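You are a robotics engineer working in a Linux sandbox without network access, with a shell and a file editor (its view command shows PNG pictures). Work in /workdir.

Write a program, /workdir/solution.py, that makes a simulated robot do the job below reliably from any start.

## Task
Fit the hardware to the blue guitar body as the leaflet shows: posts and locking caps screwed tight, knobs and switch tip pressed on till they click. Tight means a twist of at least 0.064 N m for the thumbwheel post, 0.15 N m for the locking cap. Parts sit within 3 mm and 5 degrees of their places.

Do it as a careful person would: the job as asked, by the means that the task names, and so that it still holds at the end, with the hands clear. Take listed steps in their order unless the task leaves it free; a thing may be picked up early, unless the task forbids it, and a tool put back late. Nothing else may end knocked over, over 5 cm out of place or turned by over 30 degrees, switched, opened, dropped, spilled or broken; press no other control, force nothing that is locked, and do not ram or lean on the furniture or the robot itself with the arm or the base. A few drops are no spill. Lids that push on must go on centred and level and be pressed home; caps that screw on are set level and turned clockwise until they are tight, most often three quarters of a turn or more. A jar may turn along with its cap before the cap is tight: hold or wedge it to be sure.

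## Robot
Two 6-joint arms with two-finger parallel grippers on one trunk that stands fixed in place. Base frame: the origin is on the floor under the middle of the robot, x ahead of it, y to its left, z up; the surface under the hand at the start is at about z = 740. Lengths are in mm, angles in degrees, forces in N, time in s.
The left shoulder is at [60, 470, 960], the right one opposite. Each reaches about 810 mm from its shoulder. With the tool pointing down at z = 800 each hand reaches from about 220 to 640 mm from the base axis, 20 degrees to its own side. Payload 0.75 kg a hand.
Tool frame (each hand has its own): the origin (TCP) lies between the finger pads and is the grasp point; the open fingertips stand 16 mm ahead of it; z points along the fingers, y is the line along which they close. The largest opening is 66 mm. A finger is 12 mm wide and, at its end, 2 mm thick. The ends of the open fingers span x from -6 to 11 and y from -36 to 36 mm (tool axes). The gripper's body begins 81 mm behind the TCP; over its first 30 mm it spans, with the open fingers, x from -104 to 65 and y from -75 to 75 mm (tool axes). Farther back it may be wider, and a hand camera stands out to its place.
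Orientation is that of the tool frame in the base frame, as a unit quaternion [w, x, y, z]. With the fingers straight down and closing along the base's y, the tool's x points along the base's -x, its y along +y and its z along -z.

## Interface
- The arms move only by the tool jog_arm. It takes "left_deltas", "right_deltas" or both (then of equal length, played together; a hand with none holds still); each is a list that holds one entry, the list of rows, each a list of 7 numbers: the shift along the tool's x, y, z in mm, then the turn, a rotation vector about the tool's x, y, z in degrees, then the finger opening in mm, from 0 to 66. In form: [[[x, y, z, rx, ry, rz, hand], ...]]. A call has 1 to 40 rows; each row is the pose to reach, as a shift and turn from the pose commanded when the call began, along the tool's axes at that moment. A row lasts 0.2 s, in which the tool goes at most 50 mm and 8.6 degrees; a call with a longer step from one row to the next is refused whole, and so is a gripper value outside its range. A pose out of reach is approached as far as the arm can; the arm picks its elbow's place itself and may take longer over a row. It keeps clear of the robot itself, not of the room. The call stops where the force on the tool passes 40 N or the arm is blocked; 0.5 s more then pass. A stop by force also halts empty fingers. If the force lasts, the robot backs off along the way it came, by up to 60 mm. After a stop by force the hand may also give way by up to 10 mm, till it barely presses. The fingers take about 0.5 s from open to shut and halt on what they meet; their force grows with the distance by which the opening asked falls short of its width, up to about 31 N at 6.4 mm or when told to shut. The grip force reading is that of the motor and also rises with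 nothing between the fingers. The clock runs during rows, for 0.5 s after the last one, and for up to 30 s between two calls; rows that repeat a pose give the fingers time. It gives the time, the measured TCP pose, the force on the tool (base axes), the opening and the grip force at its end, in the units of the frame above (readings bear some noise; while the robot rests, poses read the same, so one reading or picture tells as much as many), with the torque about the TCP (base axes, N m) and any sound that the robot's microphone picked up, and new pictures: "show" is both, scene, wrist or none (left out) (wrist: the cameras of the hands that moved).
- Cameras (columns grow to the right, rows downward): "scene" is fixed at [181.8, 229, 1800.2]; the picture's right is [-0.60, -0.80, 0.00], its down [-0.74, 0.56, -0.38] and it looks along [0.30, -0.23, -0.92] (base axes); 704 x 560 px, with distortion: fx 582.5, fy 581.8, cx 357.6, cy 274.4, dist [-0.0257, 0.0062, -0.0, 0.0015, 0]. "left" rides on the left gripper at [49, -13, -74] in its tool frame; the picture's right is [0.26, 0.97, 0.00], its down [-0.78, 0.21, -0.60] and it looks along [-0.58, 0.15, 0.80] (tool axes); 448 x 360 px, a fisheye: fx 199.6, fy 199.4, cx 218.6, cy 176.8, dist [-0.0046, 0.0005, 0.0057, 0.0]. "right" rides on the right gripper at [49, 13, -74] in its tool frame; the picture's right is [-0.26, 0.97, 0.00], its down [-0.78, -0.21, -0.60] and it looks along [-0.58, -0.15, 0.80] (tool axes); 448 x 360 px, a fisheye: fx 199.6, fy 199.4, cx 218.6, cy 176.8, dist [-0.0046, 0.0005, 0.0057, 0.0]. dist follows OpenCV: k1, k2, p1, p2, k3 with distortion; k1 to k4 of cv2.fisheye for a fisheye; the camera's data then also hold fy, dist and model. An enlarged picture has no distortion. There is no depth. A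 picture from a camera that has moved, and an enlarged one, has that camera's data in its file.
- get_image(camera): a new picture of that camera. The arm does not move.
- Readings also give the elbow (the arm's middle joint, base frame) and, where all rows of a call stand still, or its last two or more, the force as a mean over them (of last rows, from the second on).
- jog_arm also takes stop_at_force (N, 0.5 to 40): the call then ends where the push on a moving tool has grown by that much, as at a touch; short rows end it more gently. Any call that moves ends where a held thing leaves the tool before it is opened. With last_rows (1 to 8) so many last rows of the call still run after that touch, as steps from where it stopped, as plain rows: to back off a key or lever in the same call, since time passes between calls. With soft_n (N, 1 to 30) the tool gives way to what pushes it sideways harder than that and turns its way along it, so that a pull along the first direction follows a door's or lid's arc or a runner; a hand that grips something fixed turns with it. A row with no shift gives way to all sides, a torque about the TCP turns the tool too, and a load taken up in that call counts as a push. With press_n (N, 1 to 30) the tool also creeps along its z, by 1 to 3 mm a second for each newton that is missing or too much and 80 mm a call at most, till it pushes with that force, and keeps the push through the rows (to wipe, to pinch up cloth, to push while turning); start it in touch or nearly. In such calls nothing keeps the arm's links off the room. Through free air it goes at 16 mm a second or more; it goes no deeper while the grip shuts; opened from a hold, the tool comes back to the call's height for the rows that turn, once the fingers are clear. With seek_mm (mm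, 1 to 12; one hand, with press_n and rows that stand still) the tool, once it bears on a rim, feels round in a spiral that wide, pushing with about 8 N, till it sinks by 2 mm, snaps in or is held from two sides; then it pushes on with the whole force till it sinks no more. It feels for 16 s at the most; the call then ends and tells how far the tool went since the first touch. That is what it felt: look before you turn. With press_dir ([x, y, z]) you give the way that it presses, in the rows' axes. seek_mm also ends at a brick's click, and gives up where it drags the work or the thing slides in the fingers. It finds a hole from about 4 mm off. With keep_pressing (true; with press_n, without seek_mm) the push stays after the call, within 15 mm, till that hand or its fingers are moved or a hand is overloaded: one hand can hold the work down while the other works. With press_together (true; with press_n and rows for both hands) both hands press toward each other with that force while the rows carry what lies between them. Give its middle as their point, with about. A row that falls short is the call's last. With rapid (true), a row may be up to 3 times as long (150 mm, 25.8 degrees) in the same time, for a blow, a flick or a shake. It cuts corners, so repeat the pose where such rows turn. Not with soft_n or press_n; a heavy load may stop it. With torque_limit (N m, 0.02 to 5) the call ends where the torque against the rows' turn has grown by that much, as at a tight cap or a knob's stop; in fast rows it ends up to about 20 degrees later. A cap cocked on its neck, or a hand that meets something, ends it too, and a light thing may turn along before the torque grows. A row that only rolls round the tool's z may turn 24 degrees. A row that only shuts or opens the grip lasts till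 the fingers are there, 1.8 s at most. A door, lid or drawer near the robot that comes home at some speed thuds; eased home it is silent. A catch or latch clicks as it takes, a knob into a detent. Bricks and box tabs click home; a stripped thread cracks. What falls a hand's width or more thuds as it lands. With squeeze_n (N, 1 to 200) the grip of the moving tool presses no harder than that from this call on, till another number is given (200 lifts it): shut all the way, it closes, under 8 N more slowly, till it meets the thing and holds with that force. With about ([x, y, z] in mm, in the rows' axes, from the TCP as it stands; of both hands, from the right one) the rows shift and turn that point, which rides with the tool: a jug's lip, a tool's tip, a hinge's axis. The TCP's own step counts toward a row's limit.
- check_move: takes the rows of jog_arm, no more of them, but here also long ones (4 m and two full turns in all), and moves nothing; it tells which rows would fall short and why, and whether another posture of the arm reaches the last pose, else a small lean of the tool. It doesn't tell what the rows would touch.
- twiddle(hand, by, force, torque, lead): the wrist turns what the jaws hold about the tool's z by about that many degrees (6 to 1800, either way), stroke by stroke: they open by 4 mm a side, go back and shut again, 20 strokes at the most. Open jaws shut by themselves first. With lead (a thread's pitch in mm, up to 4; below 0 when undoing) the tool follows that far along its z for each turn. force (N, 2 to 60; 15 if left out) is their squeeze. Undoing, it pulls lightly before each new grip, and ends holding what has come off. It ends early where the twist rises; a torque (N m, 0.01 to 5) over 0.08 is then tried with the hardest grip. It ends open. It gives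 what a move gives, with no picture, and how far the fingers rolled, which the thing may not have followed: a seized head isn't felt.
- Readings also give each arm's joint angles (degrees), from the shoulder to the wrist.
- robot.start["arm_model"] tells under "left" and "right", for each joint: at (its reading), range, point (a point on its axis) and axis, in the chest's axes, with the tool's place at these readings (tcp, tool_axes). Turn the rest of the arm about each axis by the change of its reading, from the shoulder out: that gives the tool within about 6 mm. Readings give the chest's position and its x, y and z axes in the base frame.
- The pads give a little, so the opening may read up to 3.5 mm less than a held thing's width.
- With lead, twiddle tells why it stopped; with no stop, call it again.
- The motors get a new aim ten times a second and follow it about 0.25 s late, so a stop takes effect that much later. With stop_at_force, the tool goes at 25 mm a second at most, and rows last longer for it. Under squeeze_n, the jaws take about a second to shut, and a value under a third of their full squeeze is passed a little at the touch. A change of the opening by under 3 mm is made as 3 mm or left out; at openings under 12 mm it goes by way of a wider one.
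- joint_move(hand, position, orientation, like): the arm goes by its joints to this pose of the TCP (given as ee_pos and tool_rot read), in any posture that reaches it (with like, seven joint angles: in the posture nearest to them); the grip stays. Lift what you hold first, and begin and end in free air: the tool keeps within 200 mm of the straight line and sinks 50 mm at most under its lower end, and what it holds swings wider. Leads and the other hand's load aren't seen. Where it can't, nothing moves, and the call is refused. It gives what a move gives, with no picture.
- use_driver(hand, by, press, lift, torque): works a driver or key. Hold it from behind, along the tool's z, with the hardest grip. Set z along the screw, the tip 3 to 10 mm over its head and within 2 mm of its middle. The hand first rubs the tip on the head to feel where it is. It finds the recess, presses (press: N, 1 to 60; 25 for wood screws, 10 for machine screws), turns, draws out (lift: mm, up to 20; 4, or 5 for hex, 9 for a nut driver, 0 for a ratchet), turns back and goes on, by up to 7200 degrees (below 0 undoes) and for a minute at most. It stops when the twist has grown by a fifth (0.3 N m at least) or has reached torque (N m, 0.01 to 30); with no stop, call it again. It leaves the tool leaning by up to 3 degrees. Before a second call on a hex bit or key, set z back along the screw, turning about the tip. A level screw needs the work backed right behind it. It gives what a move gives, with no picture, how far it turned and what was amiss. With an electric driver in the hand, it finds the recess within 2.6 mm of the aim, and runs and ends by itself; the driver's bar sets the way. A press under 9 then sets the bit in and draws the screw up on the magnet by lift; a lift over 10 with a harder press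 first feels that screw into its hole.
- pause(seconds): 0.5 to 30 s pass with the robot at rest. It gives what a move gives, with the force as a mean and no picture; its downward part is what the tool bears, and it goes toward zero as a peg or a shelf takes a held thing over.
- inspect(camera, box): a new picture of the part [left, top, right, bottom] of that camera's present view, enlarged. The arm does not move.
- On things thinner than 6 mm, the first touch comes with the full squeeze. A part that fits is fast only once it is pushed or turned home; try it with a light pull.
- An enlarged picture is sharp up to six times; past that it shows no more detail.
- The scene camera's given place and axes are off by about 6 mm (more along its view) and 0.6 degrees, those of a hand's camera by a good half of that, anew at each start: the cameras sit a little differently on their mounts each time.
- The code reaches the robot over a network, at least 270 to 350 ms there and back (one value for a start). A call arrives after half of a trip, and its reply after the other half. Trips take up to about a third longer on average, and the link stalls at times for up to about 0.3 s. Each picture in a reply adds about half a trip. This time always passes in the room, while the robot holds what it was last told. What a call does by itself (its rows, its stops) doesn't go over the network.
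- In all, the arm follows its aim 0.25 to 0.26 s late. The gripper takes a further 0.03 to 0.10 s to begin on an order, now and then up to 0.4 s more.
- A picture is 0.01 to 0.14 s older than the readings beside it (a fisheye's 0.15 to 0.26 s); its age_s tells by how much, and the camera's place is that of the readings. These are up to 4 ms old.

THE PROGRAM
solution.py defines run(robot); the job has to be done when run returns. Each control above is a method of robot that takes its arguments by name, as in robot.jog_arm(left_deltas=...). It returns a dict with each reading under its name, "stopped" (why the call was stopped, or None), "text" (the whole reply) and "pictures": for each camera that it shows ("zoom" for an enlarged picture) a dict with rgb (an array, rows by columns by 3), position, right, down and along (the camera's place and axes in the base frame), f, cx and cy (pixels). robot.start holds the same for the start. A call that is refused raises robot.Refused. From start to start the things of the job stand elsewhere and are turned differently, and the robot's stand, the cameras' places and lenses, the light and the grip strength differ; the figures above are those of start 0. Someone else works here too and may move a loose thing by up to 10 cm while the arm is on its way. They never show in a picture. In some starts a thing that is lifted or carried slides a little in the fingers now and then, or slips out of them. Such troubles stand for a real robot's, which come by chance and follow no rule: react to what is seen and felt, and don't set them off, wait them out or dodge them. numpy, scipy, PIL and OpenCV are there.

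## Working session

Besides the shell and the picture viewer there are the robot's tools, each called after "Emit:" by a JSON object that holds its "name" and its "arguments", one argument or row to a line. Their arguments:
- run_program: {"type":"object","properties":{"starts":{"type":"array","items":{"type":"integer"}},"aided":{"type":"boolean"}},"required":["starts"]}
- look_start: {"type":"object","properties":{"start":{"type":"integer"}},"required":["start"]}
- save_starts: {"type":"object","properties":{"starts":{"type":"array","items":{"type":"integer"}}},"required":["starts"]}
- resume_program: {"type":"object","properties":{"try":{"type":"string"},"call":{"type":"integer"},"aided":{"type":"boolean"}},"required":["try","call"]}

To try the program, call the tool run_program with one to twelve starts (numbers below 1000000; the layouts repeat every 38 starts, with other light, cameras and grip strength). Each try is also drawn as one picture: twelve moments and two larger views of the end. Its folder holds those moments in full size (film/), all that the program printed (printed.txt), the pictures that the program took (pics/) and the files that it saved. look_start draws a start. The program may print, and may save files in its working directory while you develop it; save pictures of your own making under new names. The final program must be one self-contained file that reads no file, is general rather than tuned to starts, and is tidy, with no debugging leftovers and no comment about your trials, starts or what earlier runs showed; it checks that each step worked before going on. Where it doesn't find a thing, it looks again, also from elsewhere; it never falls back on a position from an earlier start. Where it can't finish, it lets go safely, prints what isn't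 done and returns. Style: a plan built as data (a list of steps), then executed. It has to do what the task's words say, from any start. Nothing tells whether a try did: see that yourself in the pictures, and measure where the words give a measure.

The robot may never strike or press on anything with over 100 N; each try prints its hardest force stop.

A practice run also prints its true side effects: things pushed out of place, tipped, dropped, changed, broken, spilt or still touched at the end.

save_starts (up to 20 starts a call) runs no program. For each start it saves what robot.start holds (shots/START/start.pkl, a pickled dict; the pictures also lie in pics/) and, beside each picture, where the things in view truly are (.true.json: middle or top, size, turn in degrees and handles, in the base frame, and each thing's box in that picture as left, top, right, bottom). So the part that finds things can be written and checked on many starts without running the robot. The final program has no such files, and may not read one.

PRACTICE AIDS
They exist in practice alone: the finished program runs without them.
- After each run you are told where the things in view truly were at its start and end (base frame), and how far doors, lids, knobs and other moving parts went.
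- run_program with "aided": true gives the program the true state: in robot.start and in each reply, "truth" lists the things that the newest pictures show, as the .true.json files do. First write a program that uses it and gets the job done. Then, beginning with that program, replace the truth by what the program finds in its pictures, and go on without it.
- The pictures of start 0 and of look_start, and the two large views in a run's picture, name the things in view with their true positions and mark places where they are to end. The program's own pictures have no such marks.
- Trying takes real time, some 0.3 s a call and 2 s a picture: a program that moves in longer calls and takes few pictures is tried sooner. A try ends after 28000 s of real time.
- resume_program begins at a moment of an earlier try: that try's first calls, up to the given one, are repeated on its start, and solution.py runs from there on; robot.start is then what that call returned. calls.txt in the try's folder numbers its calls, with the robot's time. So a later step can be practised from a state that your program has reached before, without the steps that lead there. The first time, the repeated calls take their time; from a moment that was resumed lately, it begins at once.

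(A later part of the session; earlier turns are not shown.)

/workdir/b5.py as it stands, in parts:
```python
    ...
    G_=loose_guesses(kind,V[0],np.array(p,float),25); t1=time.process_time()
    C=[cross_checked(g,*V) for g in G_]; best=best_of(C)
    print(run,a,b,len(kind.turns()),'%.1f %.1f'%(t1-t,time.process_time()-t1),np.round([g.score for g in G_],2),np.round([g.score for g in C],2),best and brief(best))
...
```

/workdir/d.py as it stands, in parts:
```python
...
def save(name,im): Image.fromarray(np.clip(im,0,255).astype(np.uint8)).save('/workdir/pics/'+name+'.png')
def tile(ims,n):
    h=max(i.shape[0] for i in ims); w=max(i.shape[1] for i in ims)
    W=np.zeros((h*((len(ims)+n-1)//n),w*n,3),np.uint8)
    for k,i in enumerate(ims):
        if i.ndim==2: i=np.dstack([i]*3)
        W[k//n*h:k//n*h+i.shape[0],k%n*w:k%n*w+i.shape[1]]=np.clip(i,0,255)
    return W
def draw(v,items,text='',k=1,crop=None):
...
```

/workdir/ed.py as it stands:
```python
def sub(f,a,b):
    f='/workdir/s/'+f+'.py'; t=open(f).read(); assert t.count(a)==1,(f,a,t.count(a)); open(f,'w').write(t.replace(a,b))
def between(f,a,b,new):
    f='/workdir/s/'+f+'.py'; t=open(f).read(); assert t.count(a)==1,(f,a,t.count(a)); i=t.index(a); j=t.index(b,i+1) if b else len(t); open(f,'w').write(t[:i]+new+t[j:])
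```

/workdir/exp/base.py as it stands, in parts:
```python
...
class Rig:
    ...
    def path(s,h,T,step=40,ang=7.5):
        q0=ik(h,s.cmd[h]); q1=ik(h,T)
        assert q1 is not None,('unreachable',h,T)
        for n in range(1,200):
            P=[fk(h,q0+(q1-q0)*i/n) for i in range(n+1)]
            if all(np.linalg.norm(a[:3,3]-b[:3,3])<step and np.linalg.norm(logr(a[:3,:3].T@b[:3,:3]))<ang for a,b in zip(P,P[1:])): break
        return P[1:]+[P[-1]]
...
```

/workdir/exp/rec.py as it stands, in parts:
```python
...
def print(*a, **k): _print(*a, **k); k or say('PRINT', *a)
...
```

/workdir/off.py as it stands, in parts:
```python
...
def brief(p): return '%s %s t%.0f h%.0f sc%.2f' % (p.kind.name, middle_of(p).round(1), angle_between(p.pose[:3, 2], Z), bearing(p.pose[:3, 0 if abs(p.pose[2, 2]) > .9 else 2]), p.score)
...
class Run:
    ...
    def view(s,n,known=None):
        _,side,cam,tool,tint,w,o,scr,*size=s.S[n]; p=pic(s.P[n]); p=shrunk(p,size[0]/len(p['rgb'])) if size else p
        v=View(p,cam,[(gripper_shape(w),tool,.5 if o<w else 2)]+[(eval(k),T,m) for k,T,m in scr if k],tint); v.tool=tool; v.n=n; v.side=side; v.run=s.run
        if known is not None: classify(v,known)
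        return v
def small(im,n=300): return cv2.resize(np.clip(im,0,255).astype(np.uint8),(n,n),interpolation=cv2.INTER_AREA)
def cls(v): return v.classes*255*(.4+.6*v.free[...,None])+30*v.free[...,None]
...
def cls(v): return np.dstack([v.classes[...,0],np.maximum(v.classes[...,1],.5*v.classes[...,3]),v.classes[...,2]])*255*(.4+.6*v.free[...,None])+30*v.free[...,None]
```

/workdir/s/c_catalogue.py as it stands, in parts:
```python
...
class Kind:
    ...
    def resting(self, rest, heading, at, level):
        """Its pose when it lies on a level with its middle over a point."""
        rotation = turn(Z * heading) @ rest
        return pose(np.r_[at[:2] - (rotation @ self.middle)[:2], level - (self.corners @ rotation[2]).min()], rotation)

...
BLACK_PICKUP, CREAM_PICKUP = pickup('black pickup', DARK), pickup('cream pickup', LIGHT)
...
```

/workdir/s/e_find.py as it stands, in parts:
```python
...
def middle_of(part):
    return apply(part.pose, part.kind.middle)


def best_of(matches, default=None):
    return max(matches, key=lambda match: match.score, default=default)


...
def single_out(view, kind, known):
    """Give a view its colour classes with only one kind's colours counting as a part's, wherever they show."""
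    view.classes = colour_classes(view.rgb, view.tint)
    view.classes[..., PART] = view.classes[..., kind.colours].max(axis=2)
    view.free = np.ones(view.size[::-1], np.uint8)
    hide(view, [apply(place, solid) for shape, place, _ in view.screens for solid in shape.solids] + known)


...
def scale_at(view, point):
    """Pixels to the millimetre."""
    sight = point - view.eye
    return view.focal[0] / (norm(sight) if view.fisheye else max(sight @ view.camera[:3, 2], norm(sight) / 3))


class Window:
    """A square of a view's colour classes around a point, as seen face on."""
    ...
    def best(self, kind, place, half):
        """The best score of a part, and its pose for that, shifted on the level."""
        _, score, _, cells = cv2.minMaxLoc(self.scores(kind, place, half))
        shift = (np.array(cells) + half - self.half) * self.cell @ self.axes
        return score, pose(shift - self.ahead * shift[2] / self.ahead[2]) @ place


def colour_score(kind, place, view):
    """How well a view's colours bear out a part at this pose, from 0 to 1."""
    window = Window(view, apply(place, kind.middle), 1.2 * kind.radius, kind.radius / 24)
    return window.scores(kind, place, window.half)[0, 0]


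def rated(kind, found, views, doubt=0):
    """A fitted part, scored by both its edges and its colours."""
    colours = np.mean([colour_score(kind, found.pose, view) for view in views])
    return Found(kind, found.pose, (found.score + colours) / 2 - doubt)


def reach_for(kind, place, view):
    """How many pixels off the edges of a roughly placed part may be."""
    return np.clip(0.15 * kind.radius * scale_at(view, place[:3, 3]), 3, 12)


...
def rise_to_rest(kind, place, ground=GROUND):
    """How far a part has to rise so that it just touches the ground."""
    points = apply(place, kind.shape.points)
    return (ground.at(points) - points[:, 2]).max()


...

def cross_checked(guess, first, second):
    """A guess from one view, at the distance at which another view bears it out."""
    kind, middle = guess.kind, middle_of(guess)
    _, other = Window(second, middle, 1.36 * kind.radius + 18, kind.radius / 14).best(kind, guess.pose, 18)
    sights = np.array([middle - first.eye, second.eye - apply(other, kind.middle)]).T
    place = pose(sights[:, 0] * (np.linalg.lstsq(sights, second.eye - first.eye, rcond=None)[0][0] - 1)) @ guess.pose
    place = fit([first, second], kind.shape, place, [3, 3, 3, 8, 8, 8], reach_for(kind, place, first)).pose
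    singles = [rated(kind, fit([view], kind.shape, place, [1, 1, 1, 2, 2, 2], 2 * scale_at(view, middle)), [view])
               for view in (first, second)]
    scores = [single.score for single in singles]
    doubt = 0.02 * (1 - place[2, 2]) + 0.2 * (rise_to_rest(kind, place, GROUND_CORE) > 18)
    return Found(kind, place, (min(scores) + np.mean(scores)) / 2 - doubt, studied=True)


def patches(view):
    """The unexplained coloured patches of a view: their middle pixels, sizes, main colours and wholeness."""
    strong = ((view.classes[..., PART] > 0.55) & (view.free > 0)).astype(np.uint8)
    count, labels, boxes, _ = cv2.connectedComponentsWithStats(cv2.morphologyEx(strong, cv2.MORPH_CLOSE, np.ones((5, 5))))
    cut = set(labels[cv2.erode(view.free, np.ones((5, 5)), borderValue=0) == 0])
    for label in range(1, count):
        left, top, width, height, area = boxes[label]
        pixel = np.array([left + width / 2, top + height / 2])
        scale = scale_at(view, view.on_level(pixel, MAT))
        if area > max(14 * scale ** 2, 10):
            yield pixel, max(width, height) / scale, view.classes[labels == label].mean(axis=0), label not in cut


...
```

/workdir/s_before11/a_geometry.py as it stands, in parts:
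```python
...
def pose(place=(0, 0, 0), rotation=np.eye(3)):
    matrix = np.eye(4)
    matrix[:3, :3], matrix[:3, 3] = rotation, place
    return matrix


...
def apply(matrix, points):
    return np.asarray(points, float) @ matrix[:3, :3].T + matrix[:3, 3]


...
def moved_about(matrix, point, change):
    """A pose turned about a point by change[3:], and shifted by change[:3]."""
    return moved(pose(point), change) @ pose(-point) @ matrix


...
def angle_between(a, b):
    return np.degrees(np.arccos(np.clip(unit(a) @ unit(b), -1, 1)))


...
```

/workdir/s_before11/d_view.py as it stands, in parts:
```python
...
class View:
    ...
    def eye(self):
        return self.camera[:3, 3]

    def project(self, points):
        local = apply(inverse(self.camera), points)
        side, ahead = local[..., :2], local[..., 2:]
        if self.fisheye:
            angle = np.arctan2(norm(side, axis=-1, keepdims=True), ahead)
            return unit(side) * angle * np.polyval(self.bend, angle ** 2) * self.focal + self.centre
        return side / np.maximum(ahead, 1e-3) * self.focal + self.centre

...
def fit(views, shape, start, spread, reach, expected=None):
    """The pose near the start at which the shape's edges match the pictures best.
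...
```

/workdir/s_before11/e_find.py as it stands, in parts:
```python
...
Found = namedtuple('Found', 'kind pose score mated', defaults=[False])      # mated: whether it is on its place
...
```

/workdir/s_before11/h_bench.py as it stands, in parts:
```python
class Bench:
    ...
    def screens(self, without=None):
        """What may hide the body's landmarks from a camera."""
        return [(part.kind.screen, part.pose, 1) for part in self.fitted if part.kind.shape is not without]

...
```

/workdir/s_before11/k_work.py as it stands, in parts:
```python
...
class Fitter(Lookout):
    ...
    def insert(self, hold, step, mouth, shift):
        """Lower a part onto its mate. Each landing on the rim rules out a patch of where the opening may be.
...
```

```bash
cd /workdir && cat d.py && python3 b5.py; nproc; free -g
```

```text
import sys,pickle,json,os,glob,time
from PIL import Image
for _f in sorted(glob.glob('/workdir/s/*.py')): exec(compile(open(_f).read(),_f,'exec'))
np.set_printoptions(precision=2,suppress=True,linewidth=200)
def save(name,im): Image.fromarray(np.clip(im,0,255).astype(np.uint8)).save('/workdir/pics/'+name+'.png')
def tile(ims,n):
    h=max(i.shape[0] for i in ims); w=max(i.shape[1] for i in ims)
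    W=np.zeros((h*((len(ims)+n-1)//n),w*n,3),np.uint8)
    for k,i in enumerate(ims):
        if i.ndim==2: i=np.dstack([i]*3)
        W[k//n*h:k//n*h+i.shape[0],k%n*w:k%n*w+i.shape[1]]=np.clip(i,0,255)
    return W
def draw(v,items,text='',k=1,crop=None):
    im=cv2.resize(v.rgb,None,fx=k,fy=k,interpolation=cv2.INTER_CUBIC).copy()
    for i,(sh,T) in enumerate(items):
        e=v.edges_of(sh,T)
        for u in e.pixels: 
            a=np.round((u+.5)*k-.5).astype(int); im[a[1],a[0]]=[(0,255,0),(255,0,255),(0,255,255),(255,255,0)][i%4]
    if crop is not None:
        c,r=crop; c=np.clip((np.array(c)*k).astype(int),r,np.array(im.shape[1::-1])-r); im=im[c[1]-r:c[1]+r,c[0]-r:c[0]+r].copy()
    cv2.putText(im,text,(3,14),0,.45,(0,0,0),3); cv2.putText(im,text,(3,14),0,.45,(255,255,255),1); return im
def ortho(v,z,x0,x1,y0,y1,s):
    A,B=np.meshgrid(np.arange(x1,x0,-s),np.arange(y1,y0,-s),indexing='ij')
    return cv2.remap(v.rgb,v.project(np.stack([A,B,np.full_like(A,z,float)],-1)).astype(np.float32),None,cv2.INTER_LINEAR)
OFF={0:(0,0),1:(50,0),2:(50,-100),3:(50,-100),4:(100,0),5:(50,0),6:(100,-150),7:(50,0),8:(0,-100),9:(50,-100),10:(50,-50),11:(50,0),12:(100,0),13:(0,-100),14:(0,0),15:(0,-50),16:(50,0),17:(50,-50),18:(0,0),19:(100,-50)}
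from scipy.spatial import cKDTree
def tune(build,p0,sd,groups,reaches=(8,6,4,3,3,3),quiet=False):
    """groups: list of dict(views=[(view,key)], pose, cov, exp); build(p,key)->Shape"""
    p=np.array(p0,float); n=len(p); sd=np.broadcast_to(sd,n)
    for reach in reaches:
        keys={k for g in groups for v,k in g['views']}
        S={k:build(p,k) for k in keys}; SP={k:[build(p+.02*np.eye(n)[j],k) for j in range(n)] for k in keys}
        H=np.diag(1/sd**2); b=(p0-p)/sd**2; subs=[]; sc=[]
        for g in groups:
            T=g['pose']; Js=[];ws=[];rs=[]
            for v,k in g['views']:
                e=v.edges_of(S[k],T)
                if not len(e.points): continue
                off,st=v.edges_near(e,reach); sg=reach/3.2; m=st*np.exp(-.5*(off/sg)**2); w=m.sum(1)/(m.sum(1)+.15)*e.weights/sg**2; r=(m*off).sum(1)/(m.sum(1)+1e-9)
                sc.append(np.average(m.max(1),weights=e.weights))
                J=np.zeros((len(r),n))
                for j in range(n):
                    e2=v.edges_of(SP[k][j],T); dd,i=cKDTree(np.c_[e2.points,abs(e2.normals)*3]).query(np.c_[e.points,abs(e.normals)*3])
                    J[:,j]=np.clip(((e2.pixels[i]-e.pixels)*e.normals).sum(1)/.02,-60,60)*(dd<3)*(abs((e2.normals[i]*e.normals).sum(1))>.98)
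                    J[abs(J[:,j])>4*norm(e.slopes,axis=1),j]=0
                Js.append(np.c_[J,e.slopes,np.radians(np.cross(e.points-T[:3,3],e.slopes)),e.outward]); ws.append(w); rs.append(r)
            J=np.vstack(Js); w=np.concatenate(ws)/4; r=np.concatenate(rs)
            A=J.T@(J*w[:,None]); c=J.T@(w*r); P=np.eye(7)/.25**2; cov=np.array(g['cov'],float); P[:6,:6]=np.linalg.inv(np.diag(cov**2) if cov.ndim==1 else cov)
            A[n:,n:]+=P; c[n:]+=P@np.r_[change_to(g['exp'],T),0]
            H+=A[:n,:n]-A[:n,n:]@np.linalg.solve(A[n:,n:],A[n:,:n]); b+=c[:n]-A[:n,n:]@np.linalg.solve(A[n:,n:],c[n:]); subs.append((A,c))
        x=np.linalg.solve(H,b); p+=x
        for g,(A,c) in zip(groups,subs):
            y=np.linalg.solve(A[n:,n:],c[n:]-A[n:,:n]@x); g['pose']=moved(g['pose'],y[:6]); g['bloom']=y[6]
    if not quiet: print('p',p,'\n  sd',np.sqrt(np.diag(np.linalg.inv(H))),'score',np.mean(sc).round(2))
    return p
013_start6 127 133 1116 1.4 0.2 [0.51 0.51 0.5  0.41 0.41] [0.36 0.48 0.35 0.37 0.34] black pickup [-36.1 282.2 -24.6] t11 h167 sc0.48
013_start6 137 139 1116 1.4 0.2 [0.54 0.53 0.49 0.48 0.46] [0.29 0.48 0.4  0.38 0.33] black pickup [-37.  282.2 -19.8] t1 h167 sc0.48
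013_start18 119 123 1116 1.5 0.3 [0.55 0.44 0.41 0.33 0.3 ] [0.06 0.22 0.5  0.1  0.03] black pickup [10.4 -3.4  8.4] t20 h-180 sc0.50
013_start18 116 126 1116 1.5 0.3 [0.65 0.64 0.64 0.63 0.6 ] [0.13 0.58 0.58 0.58 0.24] black pickup [13.7 -0.8  7.2] t163 h180 sc0.58
013_start10 120 125 1116 1.5 0.2 [0.5  0.49 0.34 0.17] [ 0.46  0.46  0.35 -0.09] cream pickup [-22.8 -61.2  14. ] t2 h-23 sc0.46
013_start10 120 108 1116 1.5 0.1 [0.5  0.49 0.17] [ 0.53  0.53 -0.24] cream pickup [-22.5 -61.   13.3] t1 h-23 sc0.53
013_start4 796 799 128 0.2 0.1 [0.81 0.78 0.71 0.69 0.68] [0.66 0.67 0.53 0.66 0.48] locking cap [ 178.6 -220.1  -46. ] t2 h114 sc0.67
013_start4 796 609 128 0.2 0.1 [0.81 0.78 0.71 0.69 0.68] [0.45 0.45 0.39 0.45 0.38] locking cap [ 178.3 -220.7  -44.5] t2 h-0 sc0.45
013_start18 649 646 128 0.6 0.2 [0.62 0.6  0.55 0.51 0.51] [0.58 0.55 0.5  0.26 0.26] thumbwheel post [ -35.8 -191.3  -34.6] t98 h-176 sc0.58
013_start18 638 653 128 0.5 0.3 [0.64 0.63 0.63 0.56 0.55] [0.57 0.59 0.58 0.46 0.57] thumbwheel post [ -36.8 -190.8  -32.1] t95 h-177 sc0.59
013_start18 438 451 128 0.5 0.3 [0.71 0.65 0.65 0.58 0.56] [0.7  0.65 0.64 0.46 0.47] thumbwheel post [   3.8 -304.4  -33.8] t91 h90 sc0.70
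013_start8 348 351 128 0.6 0.3 [0.61 0.59 0.52 0.45 0.42] [0.63 0.61 0.52 0.47 0.45] thumbwheel post [ 283.8 -203.4  -43.8] t45 h-61 sc0.63
013_start4 780 783 128 0.3 0.1 [0.5  0.36 0.36 0.35 0.31] [0.33 0.18 0.26 0.31 0.2 ] locking cap [ -46.6 -322.1  -44. ] t43 h-84 sc0.33
013_start4 615 50 1116 1.3 0.1 [0.84 0.83 0.82 0.81 0.71] [0.67 0.57 0.53 0.67 0.49] bridge [ 130.2 -270.6  -37.3] t1 h-10 sc0.67
013_start4 615 50 1116 1.1 0.1 [0.83 0.81 0.8  0.8  0.79] [0.66 0.65 0.68 0.56 0.55] tailpiece [ 129.9 -270.5  -40.7] t5 h170 sc0.68
2
               total        used        free      shared  buff/cache   available
Mem:               3           0           3           0           0           3
Swap:              0           0           0
```

View /workdir/pics/a.png

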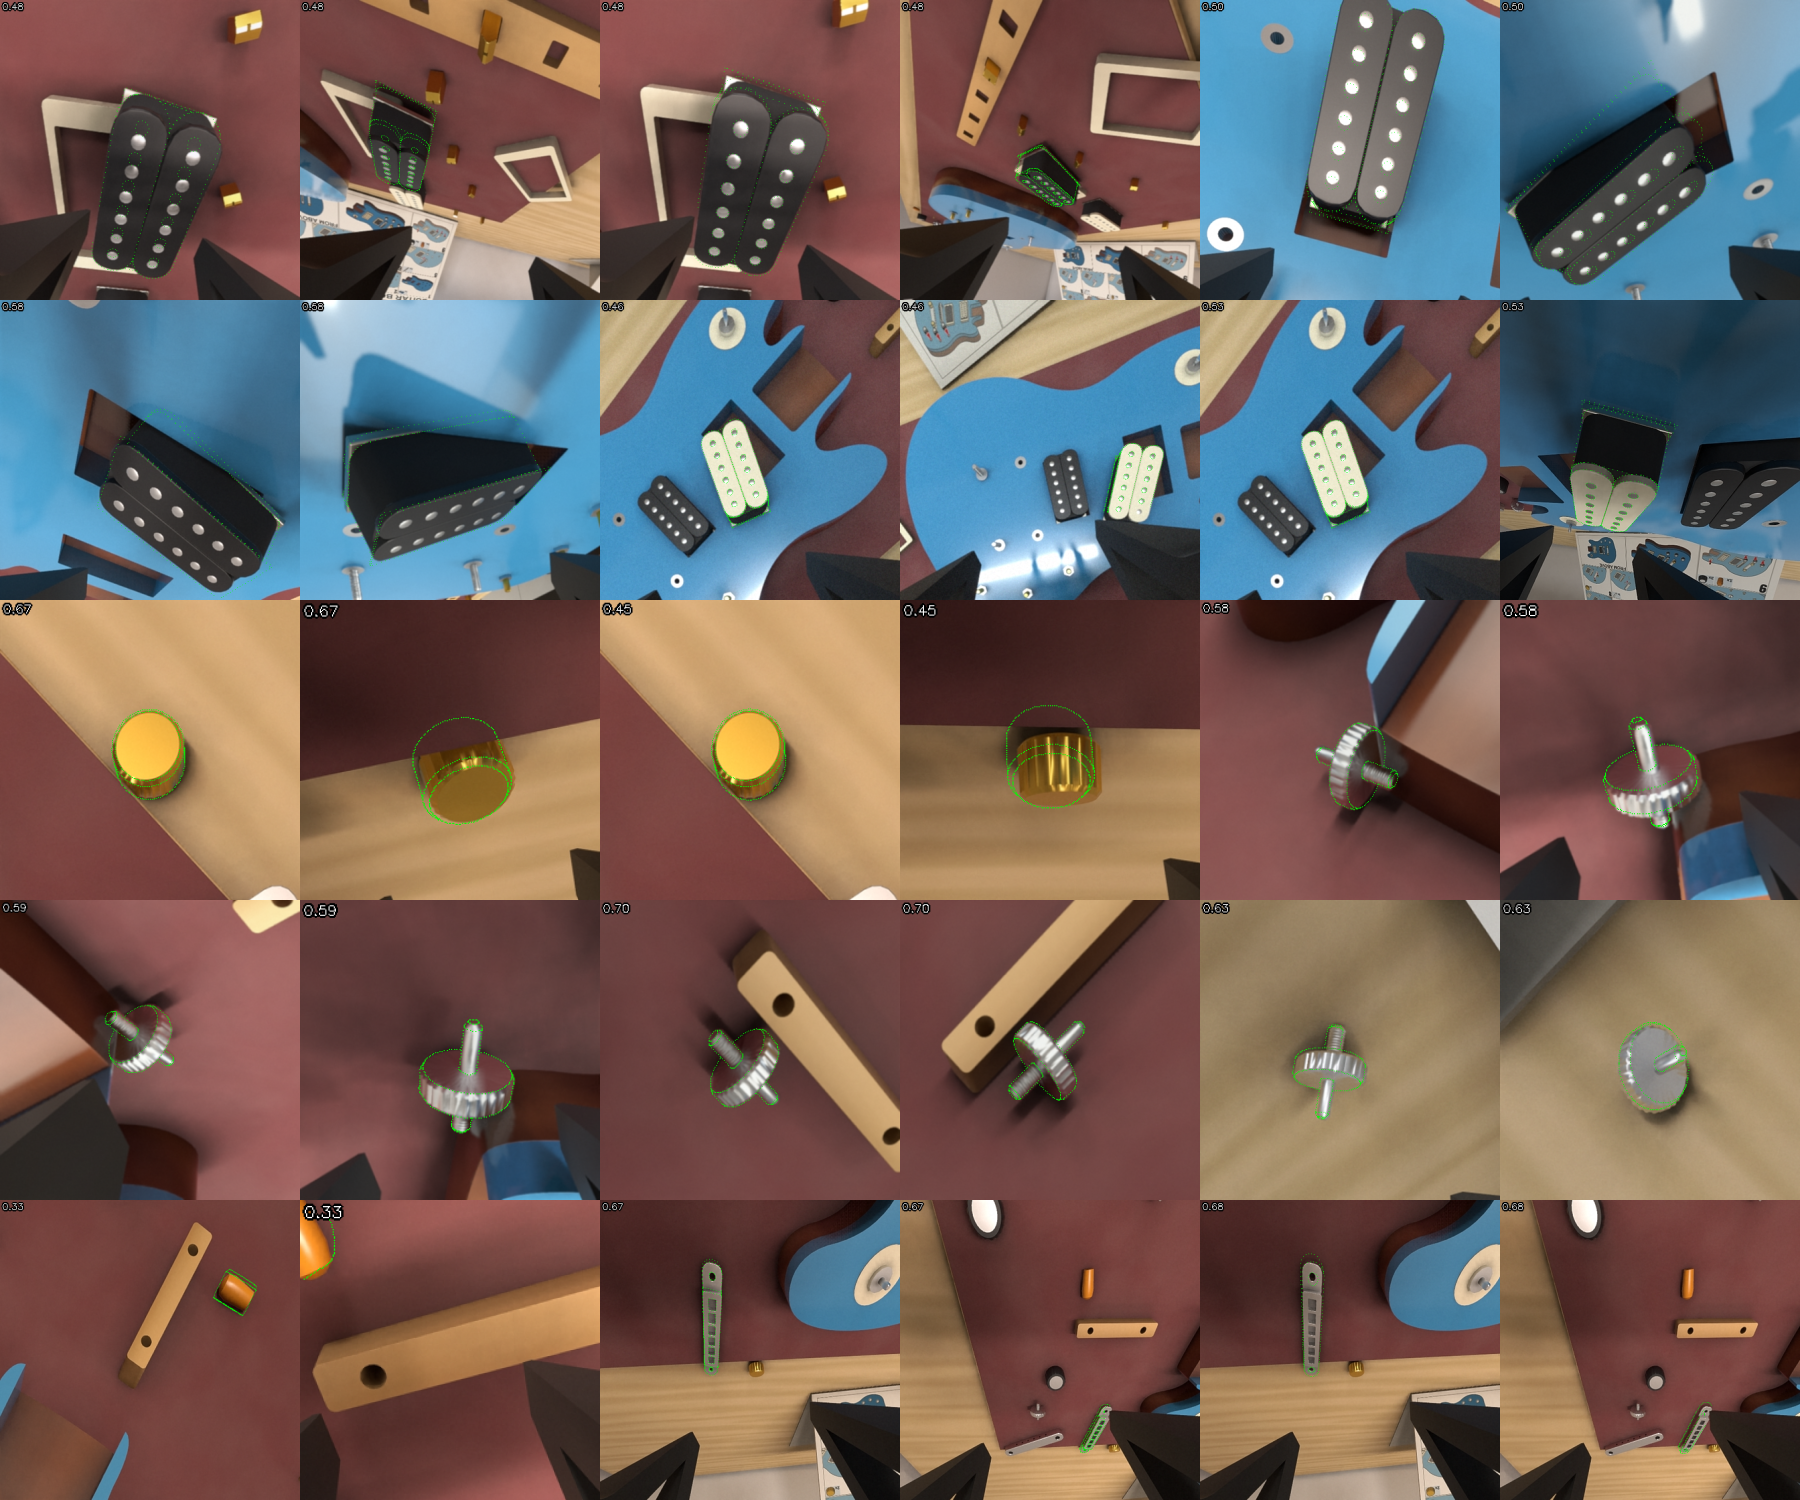

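```bash
cd /workdir && python3 - <<'E'
from ed import *
between('e_find','def cross_checked(','def patches(','''def borne_out(kind, start, views):
    """A part fitted to views from different sides, and scored by how well each of them shows it."""
    place = fit(views, kind.shape, start, [3, 3, 3, 8, 8, 8], reach_for(kind, start, views[0])).pose
    singles = [fit([view], kind.shape, place, [1, 1, 1, 2, 2, 2], 2 * scale_at(view, place[:3, 3])) for view in views]
    scores = [rated(kind, single, [view]).score for single, view in zip(singles, views)]
    doubt = 0.02 * (1 - place[2, 2]) + 0.2 * (rise_to_rest(kind, place, GROUND_CORE) > 18)
    return Found(kind, place, (min(scores) + np.mean(scores)) / 2 - doubt, studied=True)


def cross_checked(guess, first, second):
    """A guess from one view, at the distance at which another view bears it out."""
    kind, middle = guess.kind, middle_of(guess)
    _, other = Window(second, middle, 1.36 * kind.radius + 18, kind.radius / 14).best(kind, guess.pose, 18)
    sights = np.array([middle - first.eye, second.eye - apply(other, kind.middle)]).T
    distance = np.linalg.lstsq(sights, second.eye - first.eye, rcond=None)[0][0]
    return borne_out(kind, pose(sights[:, 0] * (distance - 1)) @ guess.pose, [first, second])


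def polished(found, views):
    """The best match near another. Rows of like features, and ends that look alike, make for false ones."""
    kind = found.kind
    steps = np.diag([kind.radius / 5, kind.radius / 8, kind.radius / 8, 14, 14, 10])
    changes = [*steps, *-steps, np.r_[0, 0, 0, 180 * X], np.r_[0, 0, 0, 90 * X], np.r_[0, 0, 0, -90 * X]]
    for _ in range(4):
        last, found = found, best_of([found] + [
            borne_out(kind, found.pose @ moved_about(np.eye(4), kind.middle, change), views) for change in changes])
        if found.score < last.score + 0.01:
            break
    return found


''')
E
sed -i 's/C=\[cross_checked(g,\*V) for g in G_\]; best=best_of(C)/C=[cross_checked(g,*V) for g in G_]; C=[polished(c,V) for c in sorted(C,key=lambda c:-c.score)[:2]]; best=best_of(C)/' b5.py; python3 b5.py
```

```text
013_start6 127 133 1116 1.5 2.5 [0.51 0.51 0.5  0.41 0.41] [0.62 0.37] black pickup [-36.9 282.4 -20.1] t0 h167 sc0.62
013_start6 137 139 1116 1.4 2.5 [0.54 0.53 0.49 0.48 0.46] [0.53 0.53] black pickup [-35.  282.1 -22. ] t176 h167 sc0.53
013_start18 119 123 1116 1.4 2.8 [0.55 0.44 0.41 0.33 0.3 ] [0.57 0.57] black pickup [12.6 -2.4  8.1] t20 h180 sc0.57
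013_start18 116 126 1116 1.4 2.9 [0.65 0.64 0.64 0.63 0.6 ] [0.61 0.61] black pickup [12.8 -1.1  5.8] t17 h180 sc0.61
013_start10 120 125 1116 1.4 1.1 [0.5  0.49 0.34 0.17] [0.47 0.47] cream pickup [-22.9 -61.   14.5] t2 h157 sc0.47
013_start10 120 108 1116 1.4 1.2 [0.5  0.49 0.17] [0.53 0.53] cream pickup [-22.5 -61.   13.3] t1 h157 sc0.53
013_start4 796 799 128 0.2 0.7 [0.81 0.78 0.71 0.69 0.68] [0.67 0.67] locking cap [ 178.9 -219.8  -46.9] t4 h112 sc0.67
013_start4 796 609 128 0.2 1.0 [0.81 0.78 0.71 0.69 0.68] [0.46 0.47] locking cap [ 178.7 -220.8  -45.9] t16 h30 sc0.47
013_start18 649 646 128 0.5 3.6 [0.62 0.6  0.55 0.51 0.51] [0.6 0.6] thumbwheel post [ -35.6 -191.1  -33.7] t95 h-178 sc0.60
013_start18 638 653 128 0.5 3.2 [0.64 0.63 0.63 0.56 0.55] [0.61 0.61] thumbwheel post [ -36.8 -190.8  -32.1] t95 h-177 sc0.61
013_start18 438 451 128 0.5 2.5 [0.71 0.65 0.65 0.58 0.56] [0.7 0.7] thumbwheel post [   3.8 -304.4  -33.9] t91 h90 sc0.70
013_start8 348 351 128 0.5 4.1 [0.61 0.59 0.52 0.45 0.42] [0.65 0.69] thumbwheel post [ 284.4 -203.1  -44.6] t47 h-55 sc0.69
013_start4 780 783 128 0.2 1.5 [0.5  0.36 0.36 0.35 0.31] [0.46 0.39] locking cap [ -46.6 -323.6  -43.2] t53 h-85 sc0.46
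013_start4 615 50 1116 1.2 0.7 [0.84 0.83 0.82 0.81 0.71] [0.67 0.67] bridge [ 130.1 -270.6  -37.3] t1 h-10 sc0.67
013_start4 615 50 1116 1.0 0.7 [0.83 0.81 0.8  0.8  0.79] [0.68 0.68] tailpiece [ 130.4 -270.6  -41.6] t5 h170 sc0.68
```

View /workdir/pics/a.png

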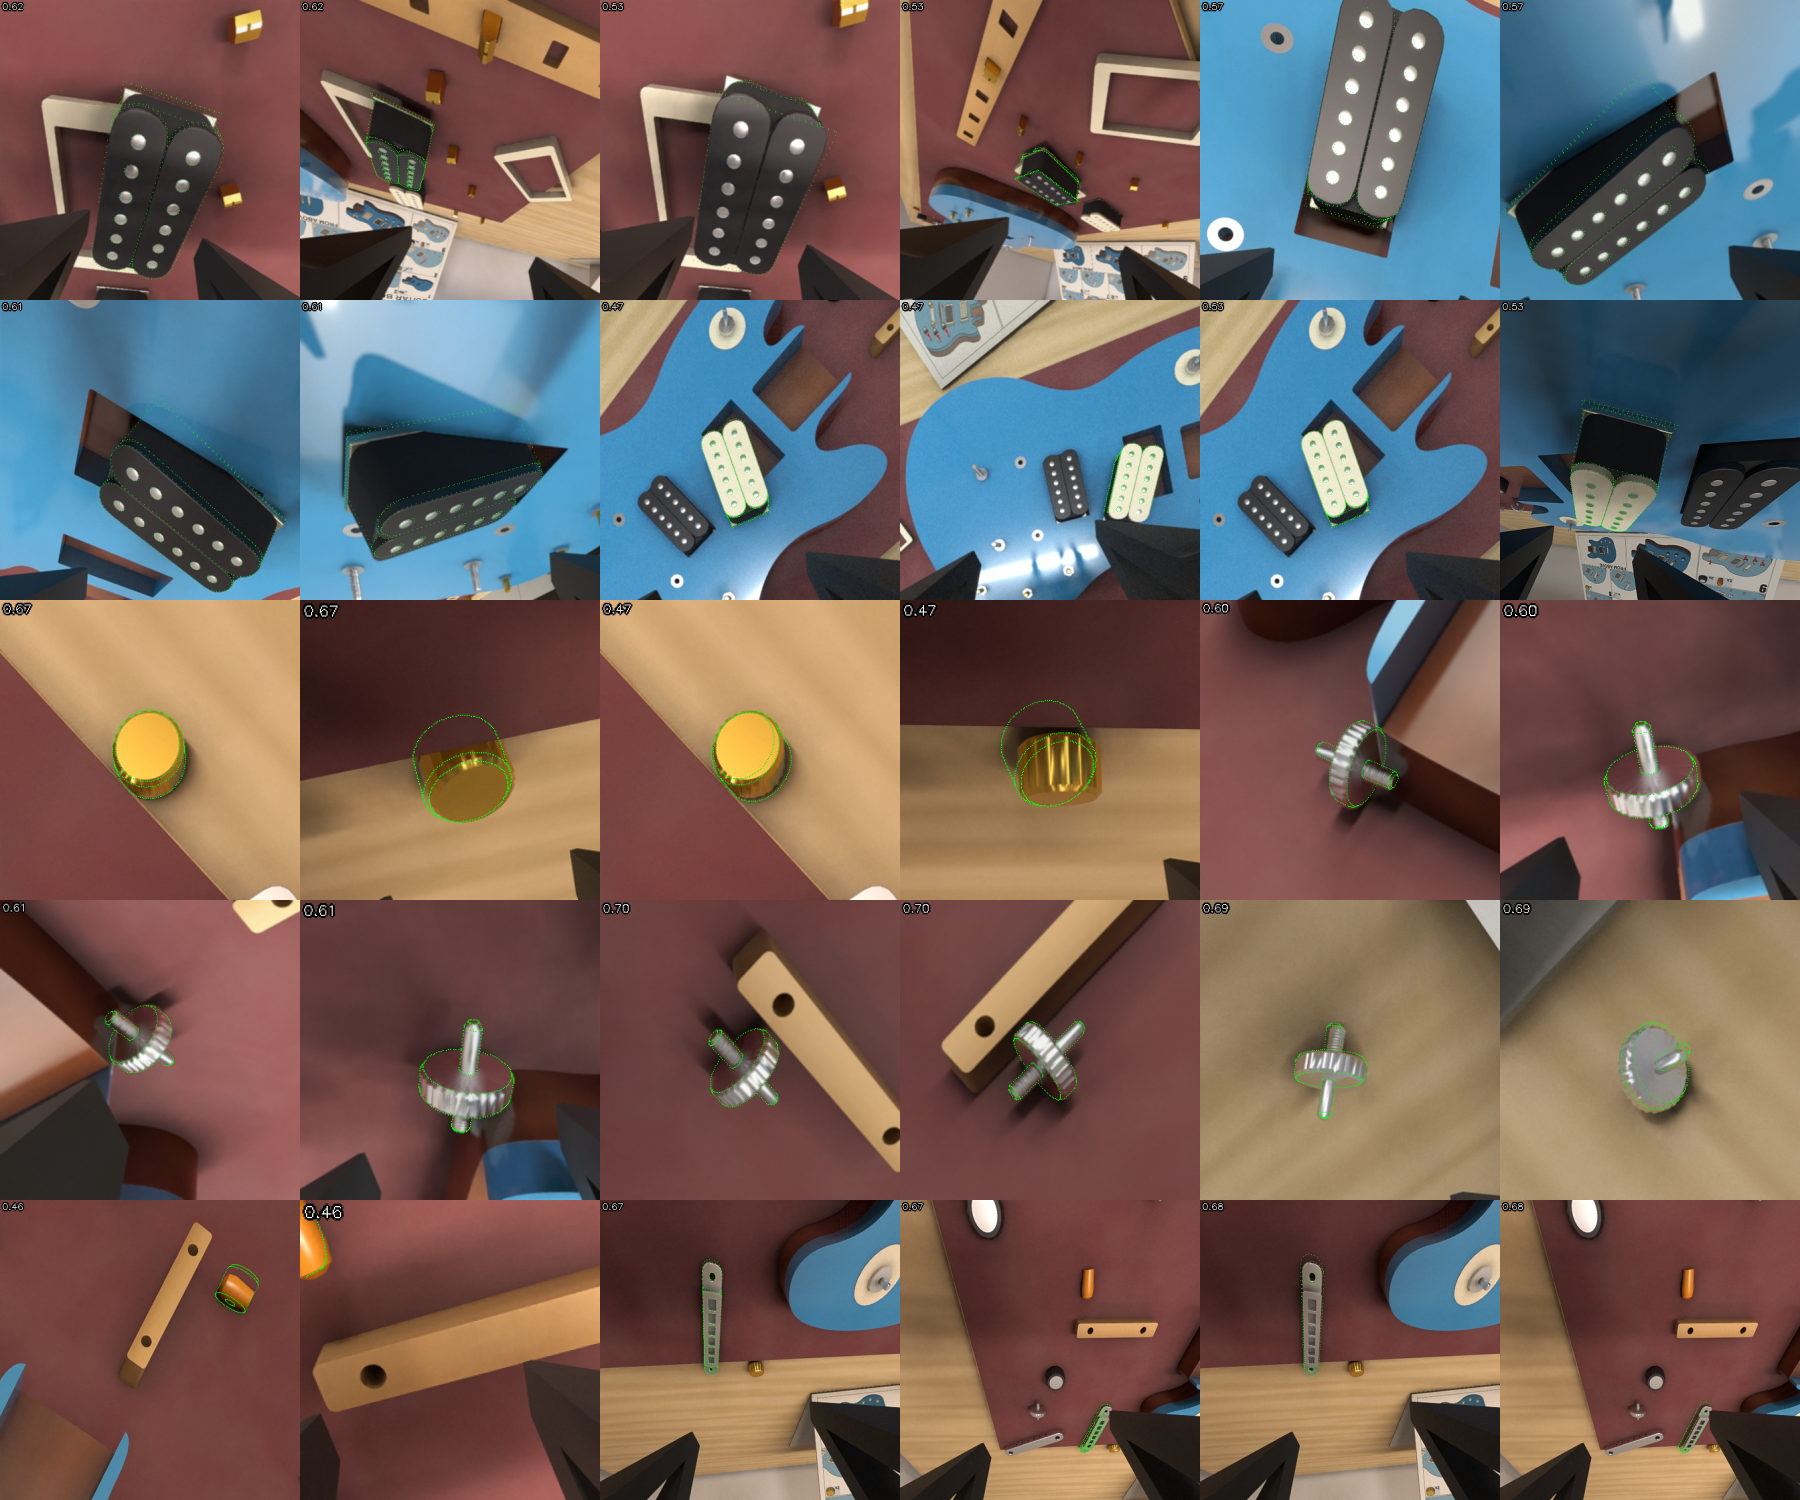

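```bash
cd /workdir && cat > /tmp/t.py <<'E'
import sys; sys.path.insert(0,'/workdir')
from off import *
R=Run('013_start6'); kind=BLACK_PICKUP; ims=[]
for a,b in((137,139),(127,133)):
    V=[R.view(a),R.view(b)]
    for v in V: v.screens=v.screens[:1]; single_out(v,kind,[])
    for z in (-24,-20):
        f=borne_out(kind,kind.resting(np.eye(3),167,np.array([-36.9,282.4]),z-13),V); print(brief(f))
        for v in V:
            s=fit([v],kind.shape,f.pose,[1,1,1,2,2,2],2*scale_at(v,f.pose[:3,3])); print('  ',round(s.score,2),round(colour_score(kind,s.pose,v),2))
        ims+=[small(draw(v,[(kind.shape,f.pose)]),400) for v in V]
    f=borne_out(kind,f.pose@moved_about(np.eye(4),kind.middle,np.r_[0,0,0,180*X]),V); print(brief(f))
    for v in V:
        s=fit([v],kind.shape,f.pose,[1,1,1,2,2,2],2*scale_at(v,f.pose[:3,3])); print('  ',round(s.score,2),round(colour_score(kind,s.pose,v),2))
    ims+=[small(cls(v),400) for v in V]
save('a',tile(ims,6))
E
python3 /tmp/t.py
```

```text
black pickup [-37.  282.2 -19.8] t1 h167 sc0.48
   0.56 0.77
   0.34 0.5
black pickup [-37.  282.2 -19.8] t1 h167 sc0.48
   0.56 0.77
   0.34 0.5
black pickup [-36.3 282.1 -21.3] t179 h167 sc0.53
   0.44 0.74
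   0.56 0.56
black pickup [-35.7 282.2 -22. ] t1 h167 sc0.57
   0.59 0.74
   0.59 0.5
black pickup [-35.8 282.2 -21.9] t1 h167 sc0.57
   0.59 0.74
   0.59 0.5
black pickup [-35.6 282.2 -22.3] t179 h167 sc0.50
   0.48 0.74
   0.55 0.5
```

View /workdir/pics/a.png

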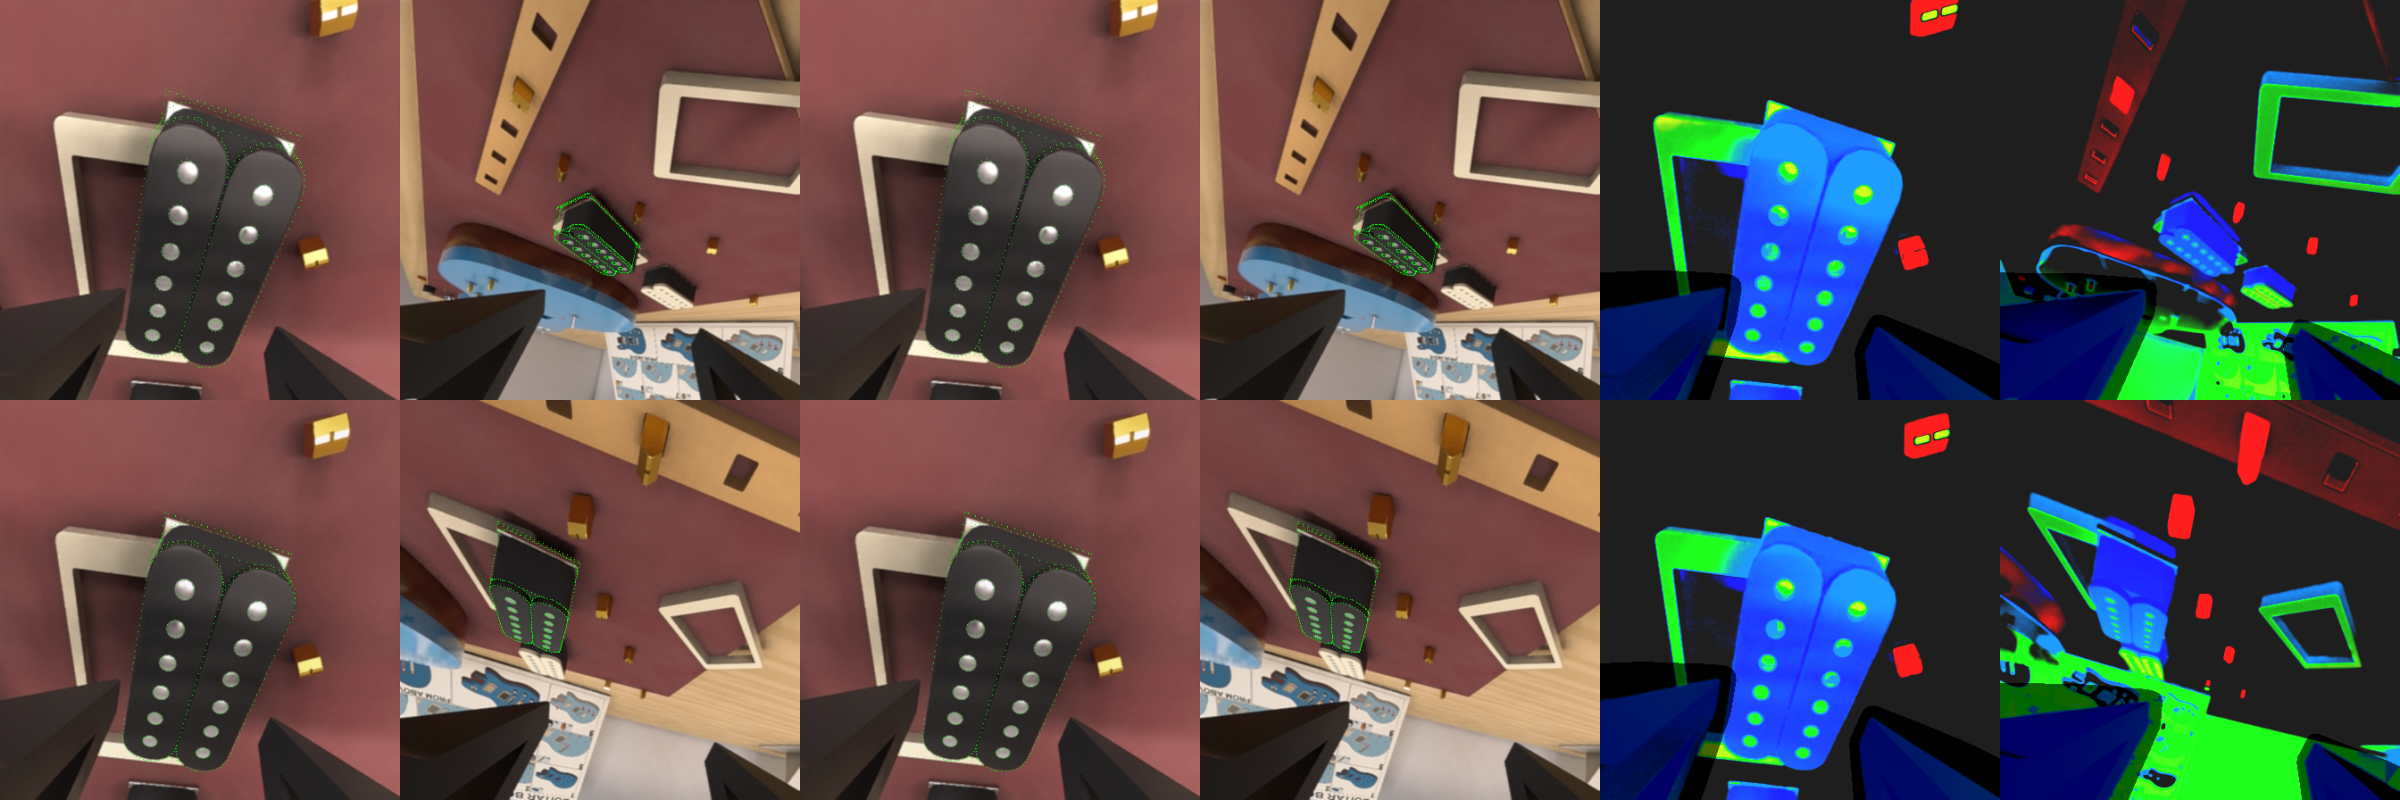

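```bash
cd /workdir && cat > /tmp/t.py <<'E'
import sys; sys.path.insert(0,'/workdir')
from off import *
ims=[]
for run in ('013_start2','013_start3','013_start5','013_start11'):
    R=Run(run)
    for n,who,name,start,a,r in R.F:
        if 'PICKUP' in name and who in('advance',) and n in R.S:
            v=R.view(n); k=eval(name)
            c=v.project(apply(r[0],[0,0,13])); print(run,n,who,name,round(r[1],2),r[0][:3,3],angle_between(v.eye-r[0][:3,3],Z))
            ims.append(cv2.resize(draw(v,[(k,r[0])],'%d'%n),(500,500)))
save('a',tile(ims[:8],4))
E
python3 /tmp/t.py
```

```text
013_start2 59 advance BLACK_PICKUP.shape 0.54 [153.99 379.55 -43.92] 58.8455294847013
013_start2 76 advance BLACK_PICKUP.shape 0.66 [-16.96 -36.08   0.23] 21.9576945277252
013_start2 101 advance CREAM_PICKUP.shape 0.63 [ 73.57 264.53 -43.77] 37.127066516518376
013_start2 117 advance CREAM_PICKUP.shape 0.77 [-77.31  81.62   0.47] 12.596477454860523
013_start3 54 advance BLACK_PICKUP.shape 0.55 [108.19 380.08 -43.35] 37.12769541649886
013_start3 71 advance BLACK_PICKUP.shape 0.68 [-125.76  202.09  -43.19] 8.942402996954636
013_start3 100 advance CREAM_PICKUP.shape 0.61 [196.72 300.71 -47.98] 51.140017498872915
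013_start3 117 advance CREAM_PICKUP.shape 0.63 [-120.37  203.01  -42.53] 7.690444696527234
013_start5 58 advance BLACK_PICKUP.shape 0.66 [150.94 375.14 -43.42] 5.932492794610215
013_start5 84 advance CREAM_PICKUP.shape 0.75 [193.49 273.34 -46.99] 16.474387519149836
013_start5 98 advance CREAM_PICKUP.shape 0.68 [-33.99 -60.8    0.56] 13.61988187816954
013_start11 52 advance BLACK_PICKUP.shape 0.76 [185.41 407.03 -46.23] 9.027124637109939
013_start11 77 advance CREAM_PICKUP.shape 0.73 [121.35 312.53 -43.54] 16.241963709143963
013_start11 94 advance CREAM_PICKUP.shape 0.69 [-138.38  -44.59  -43.2 ] 17.936201807483048
```

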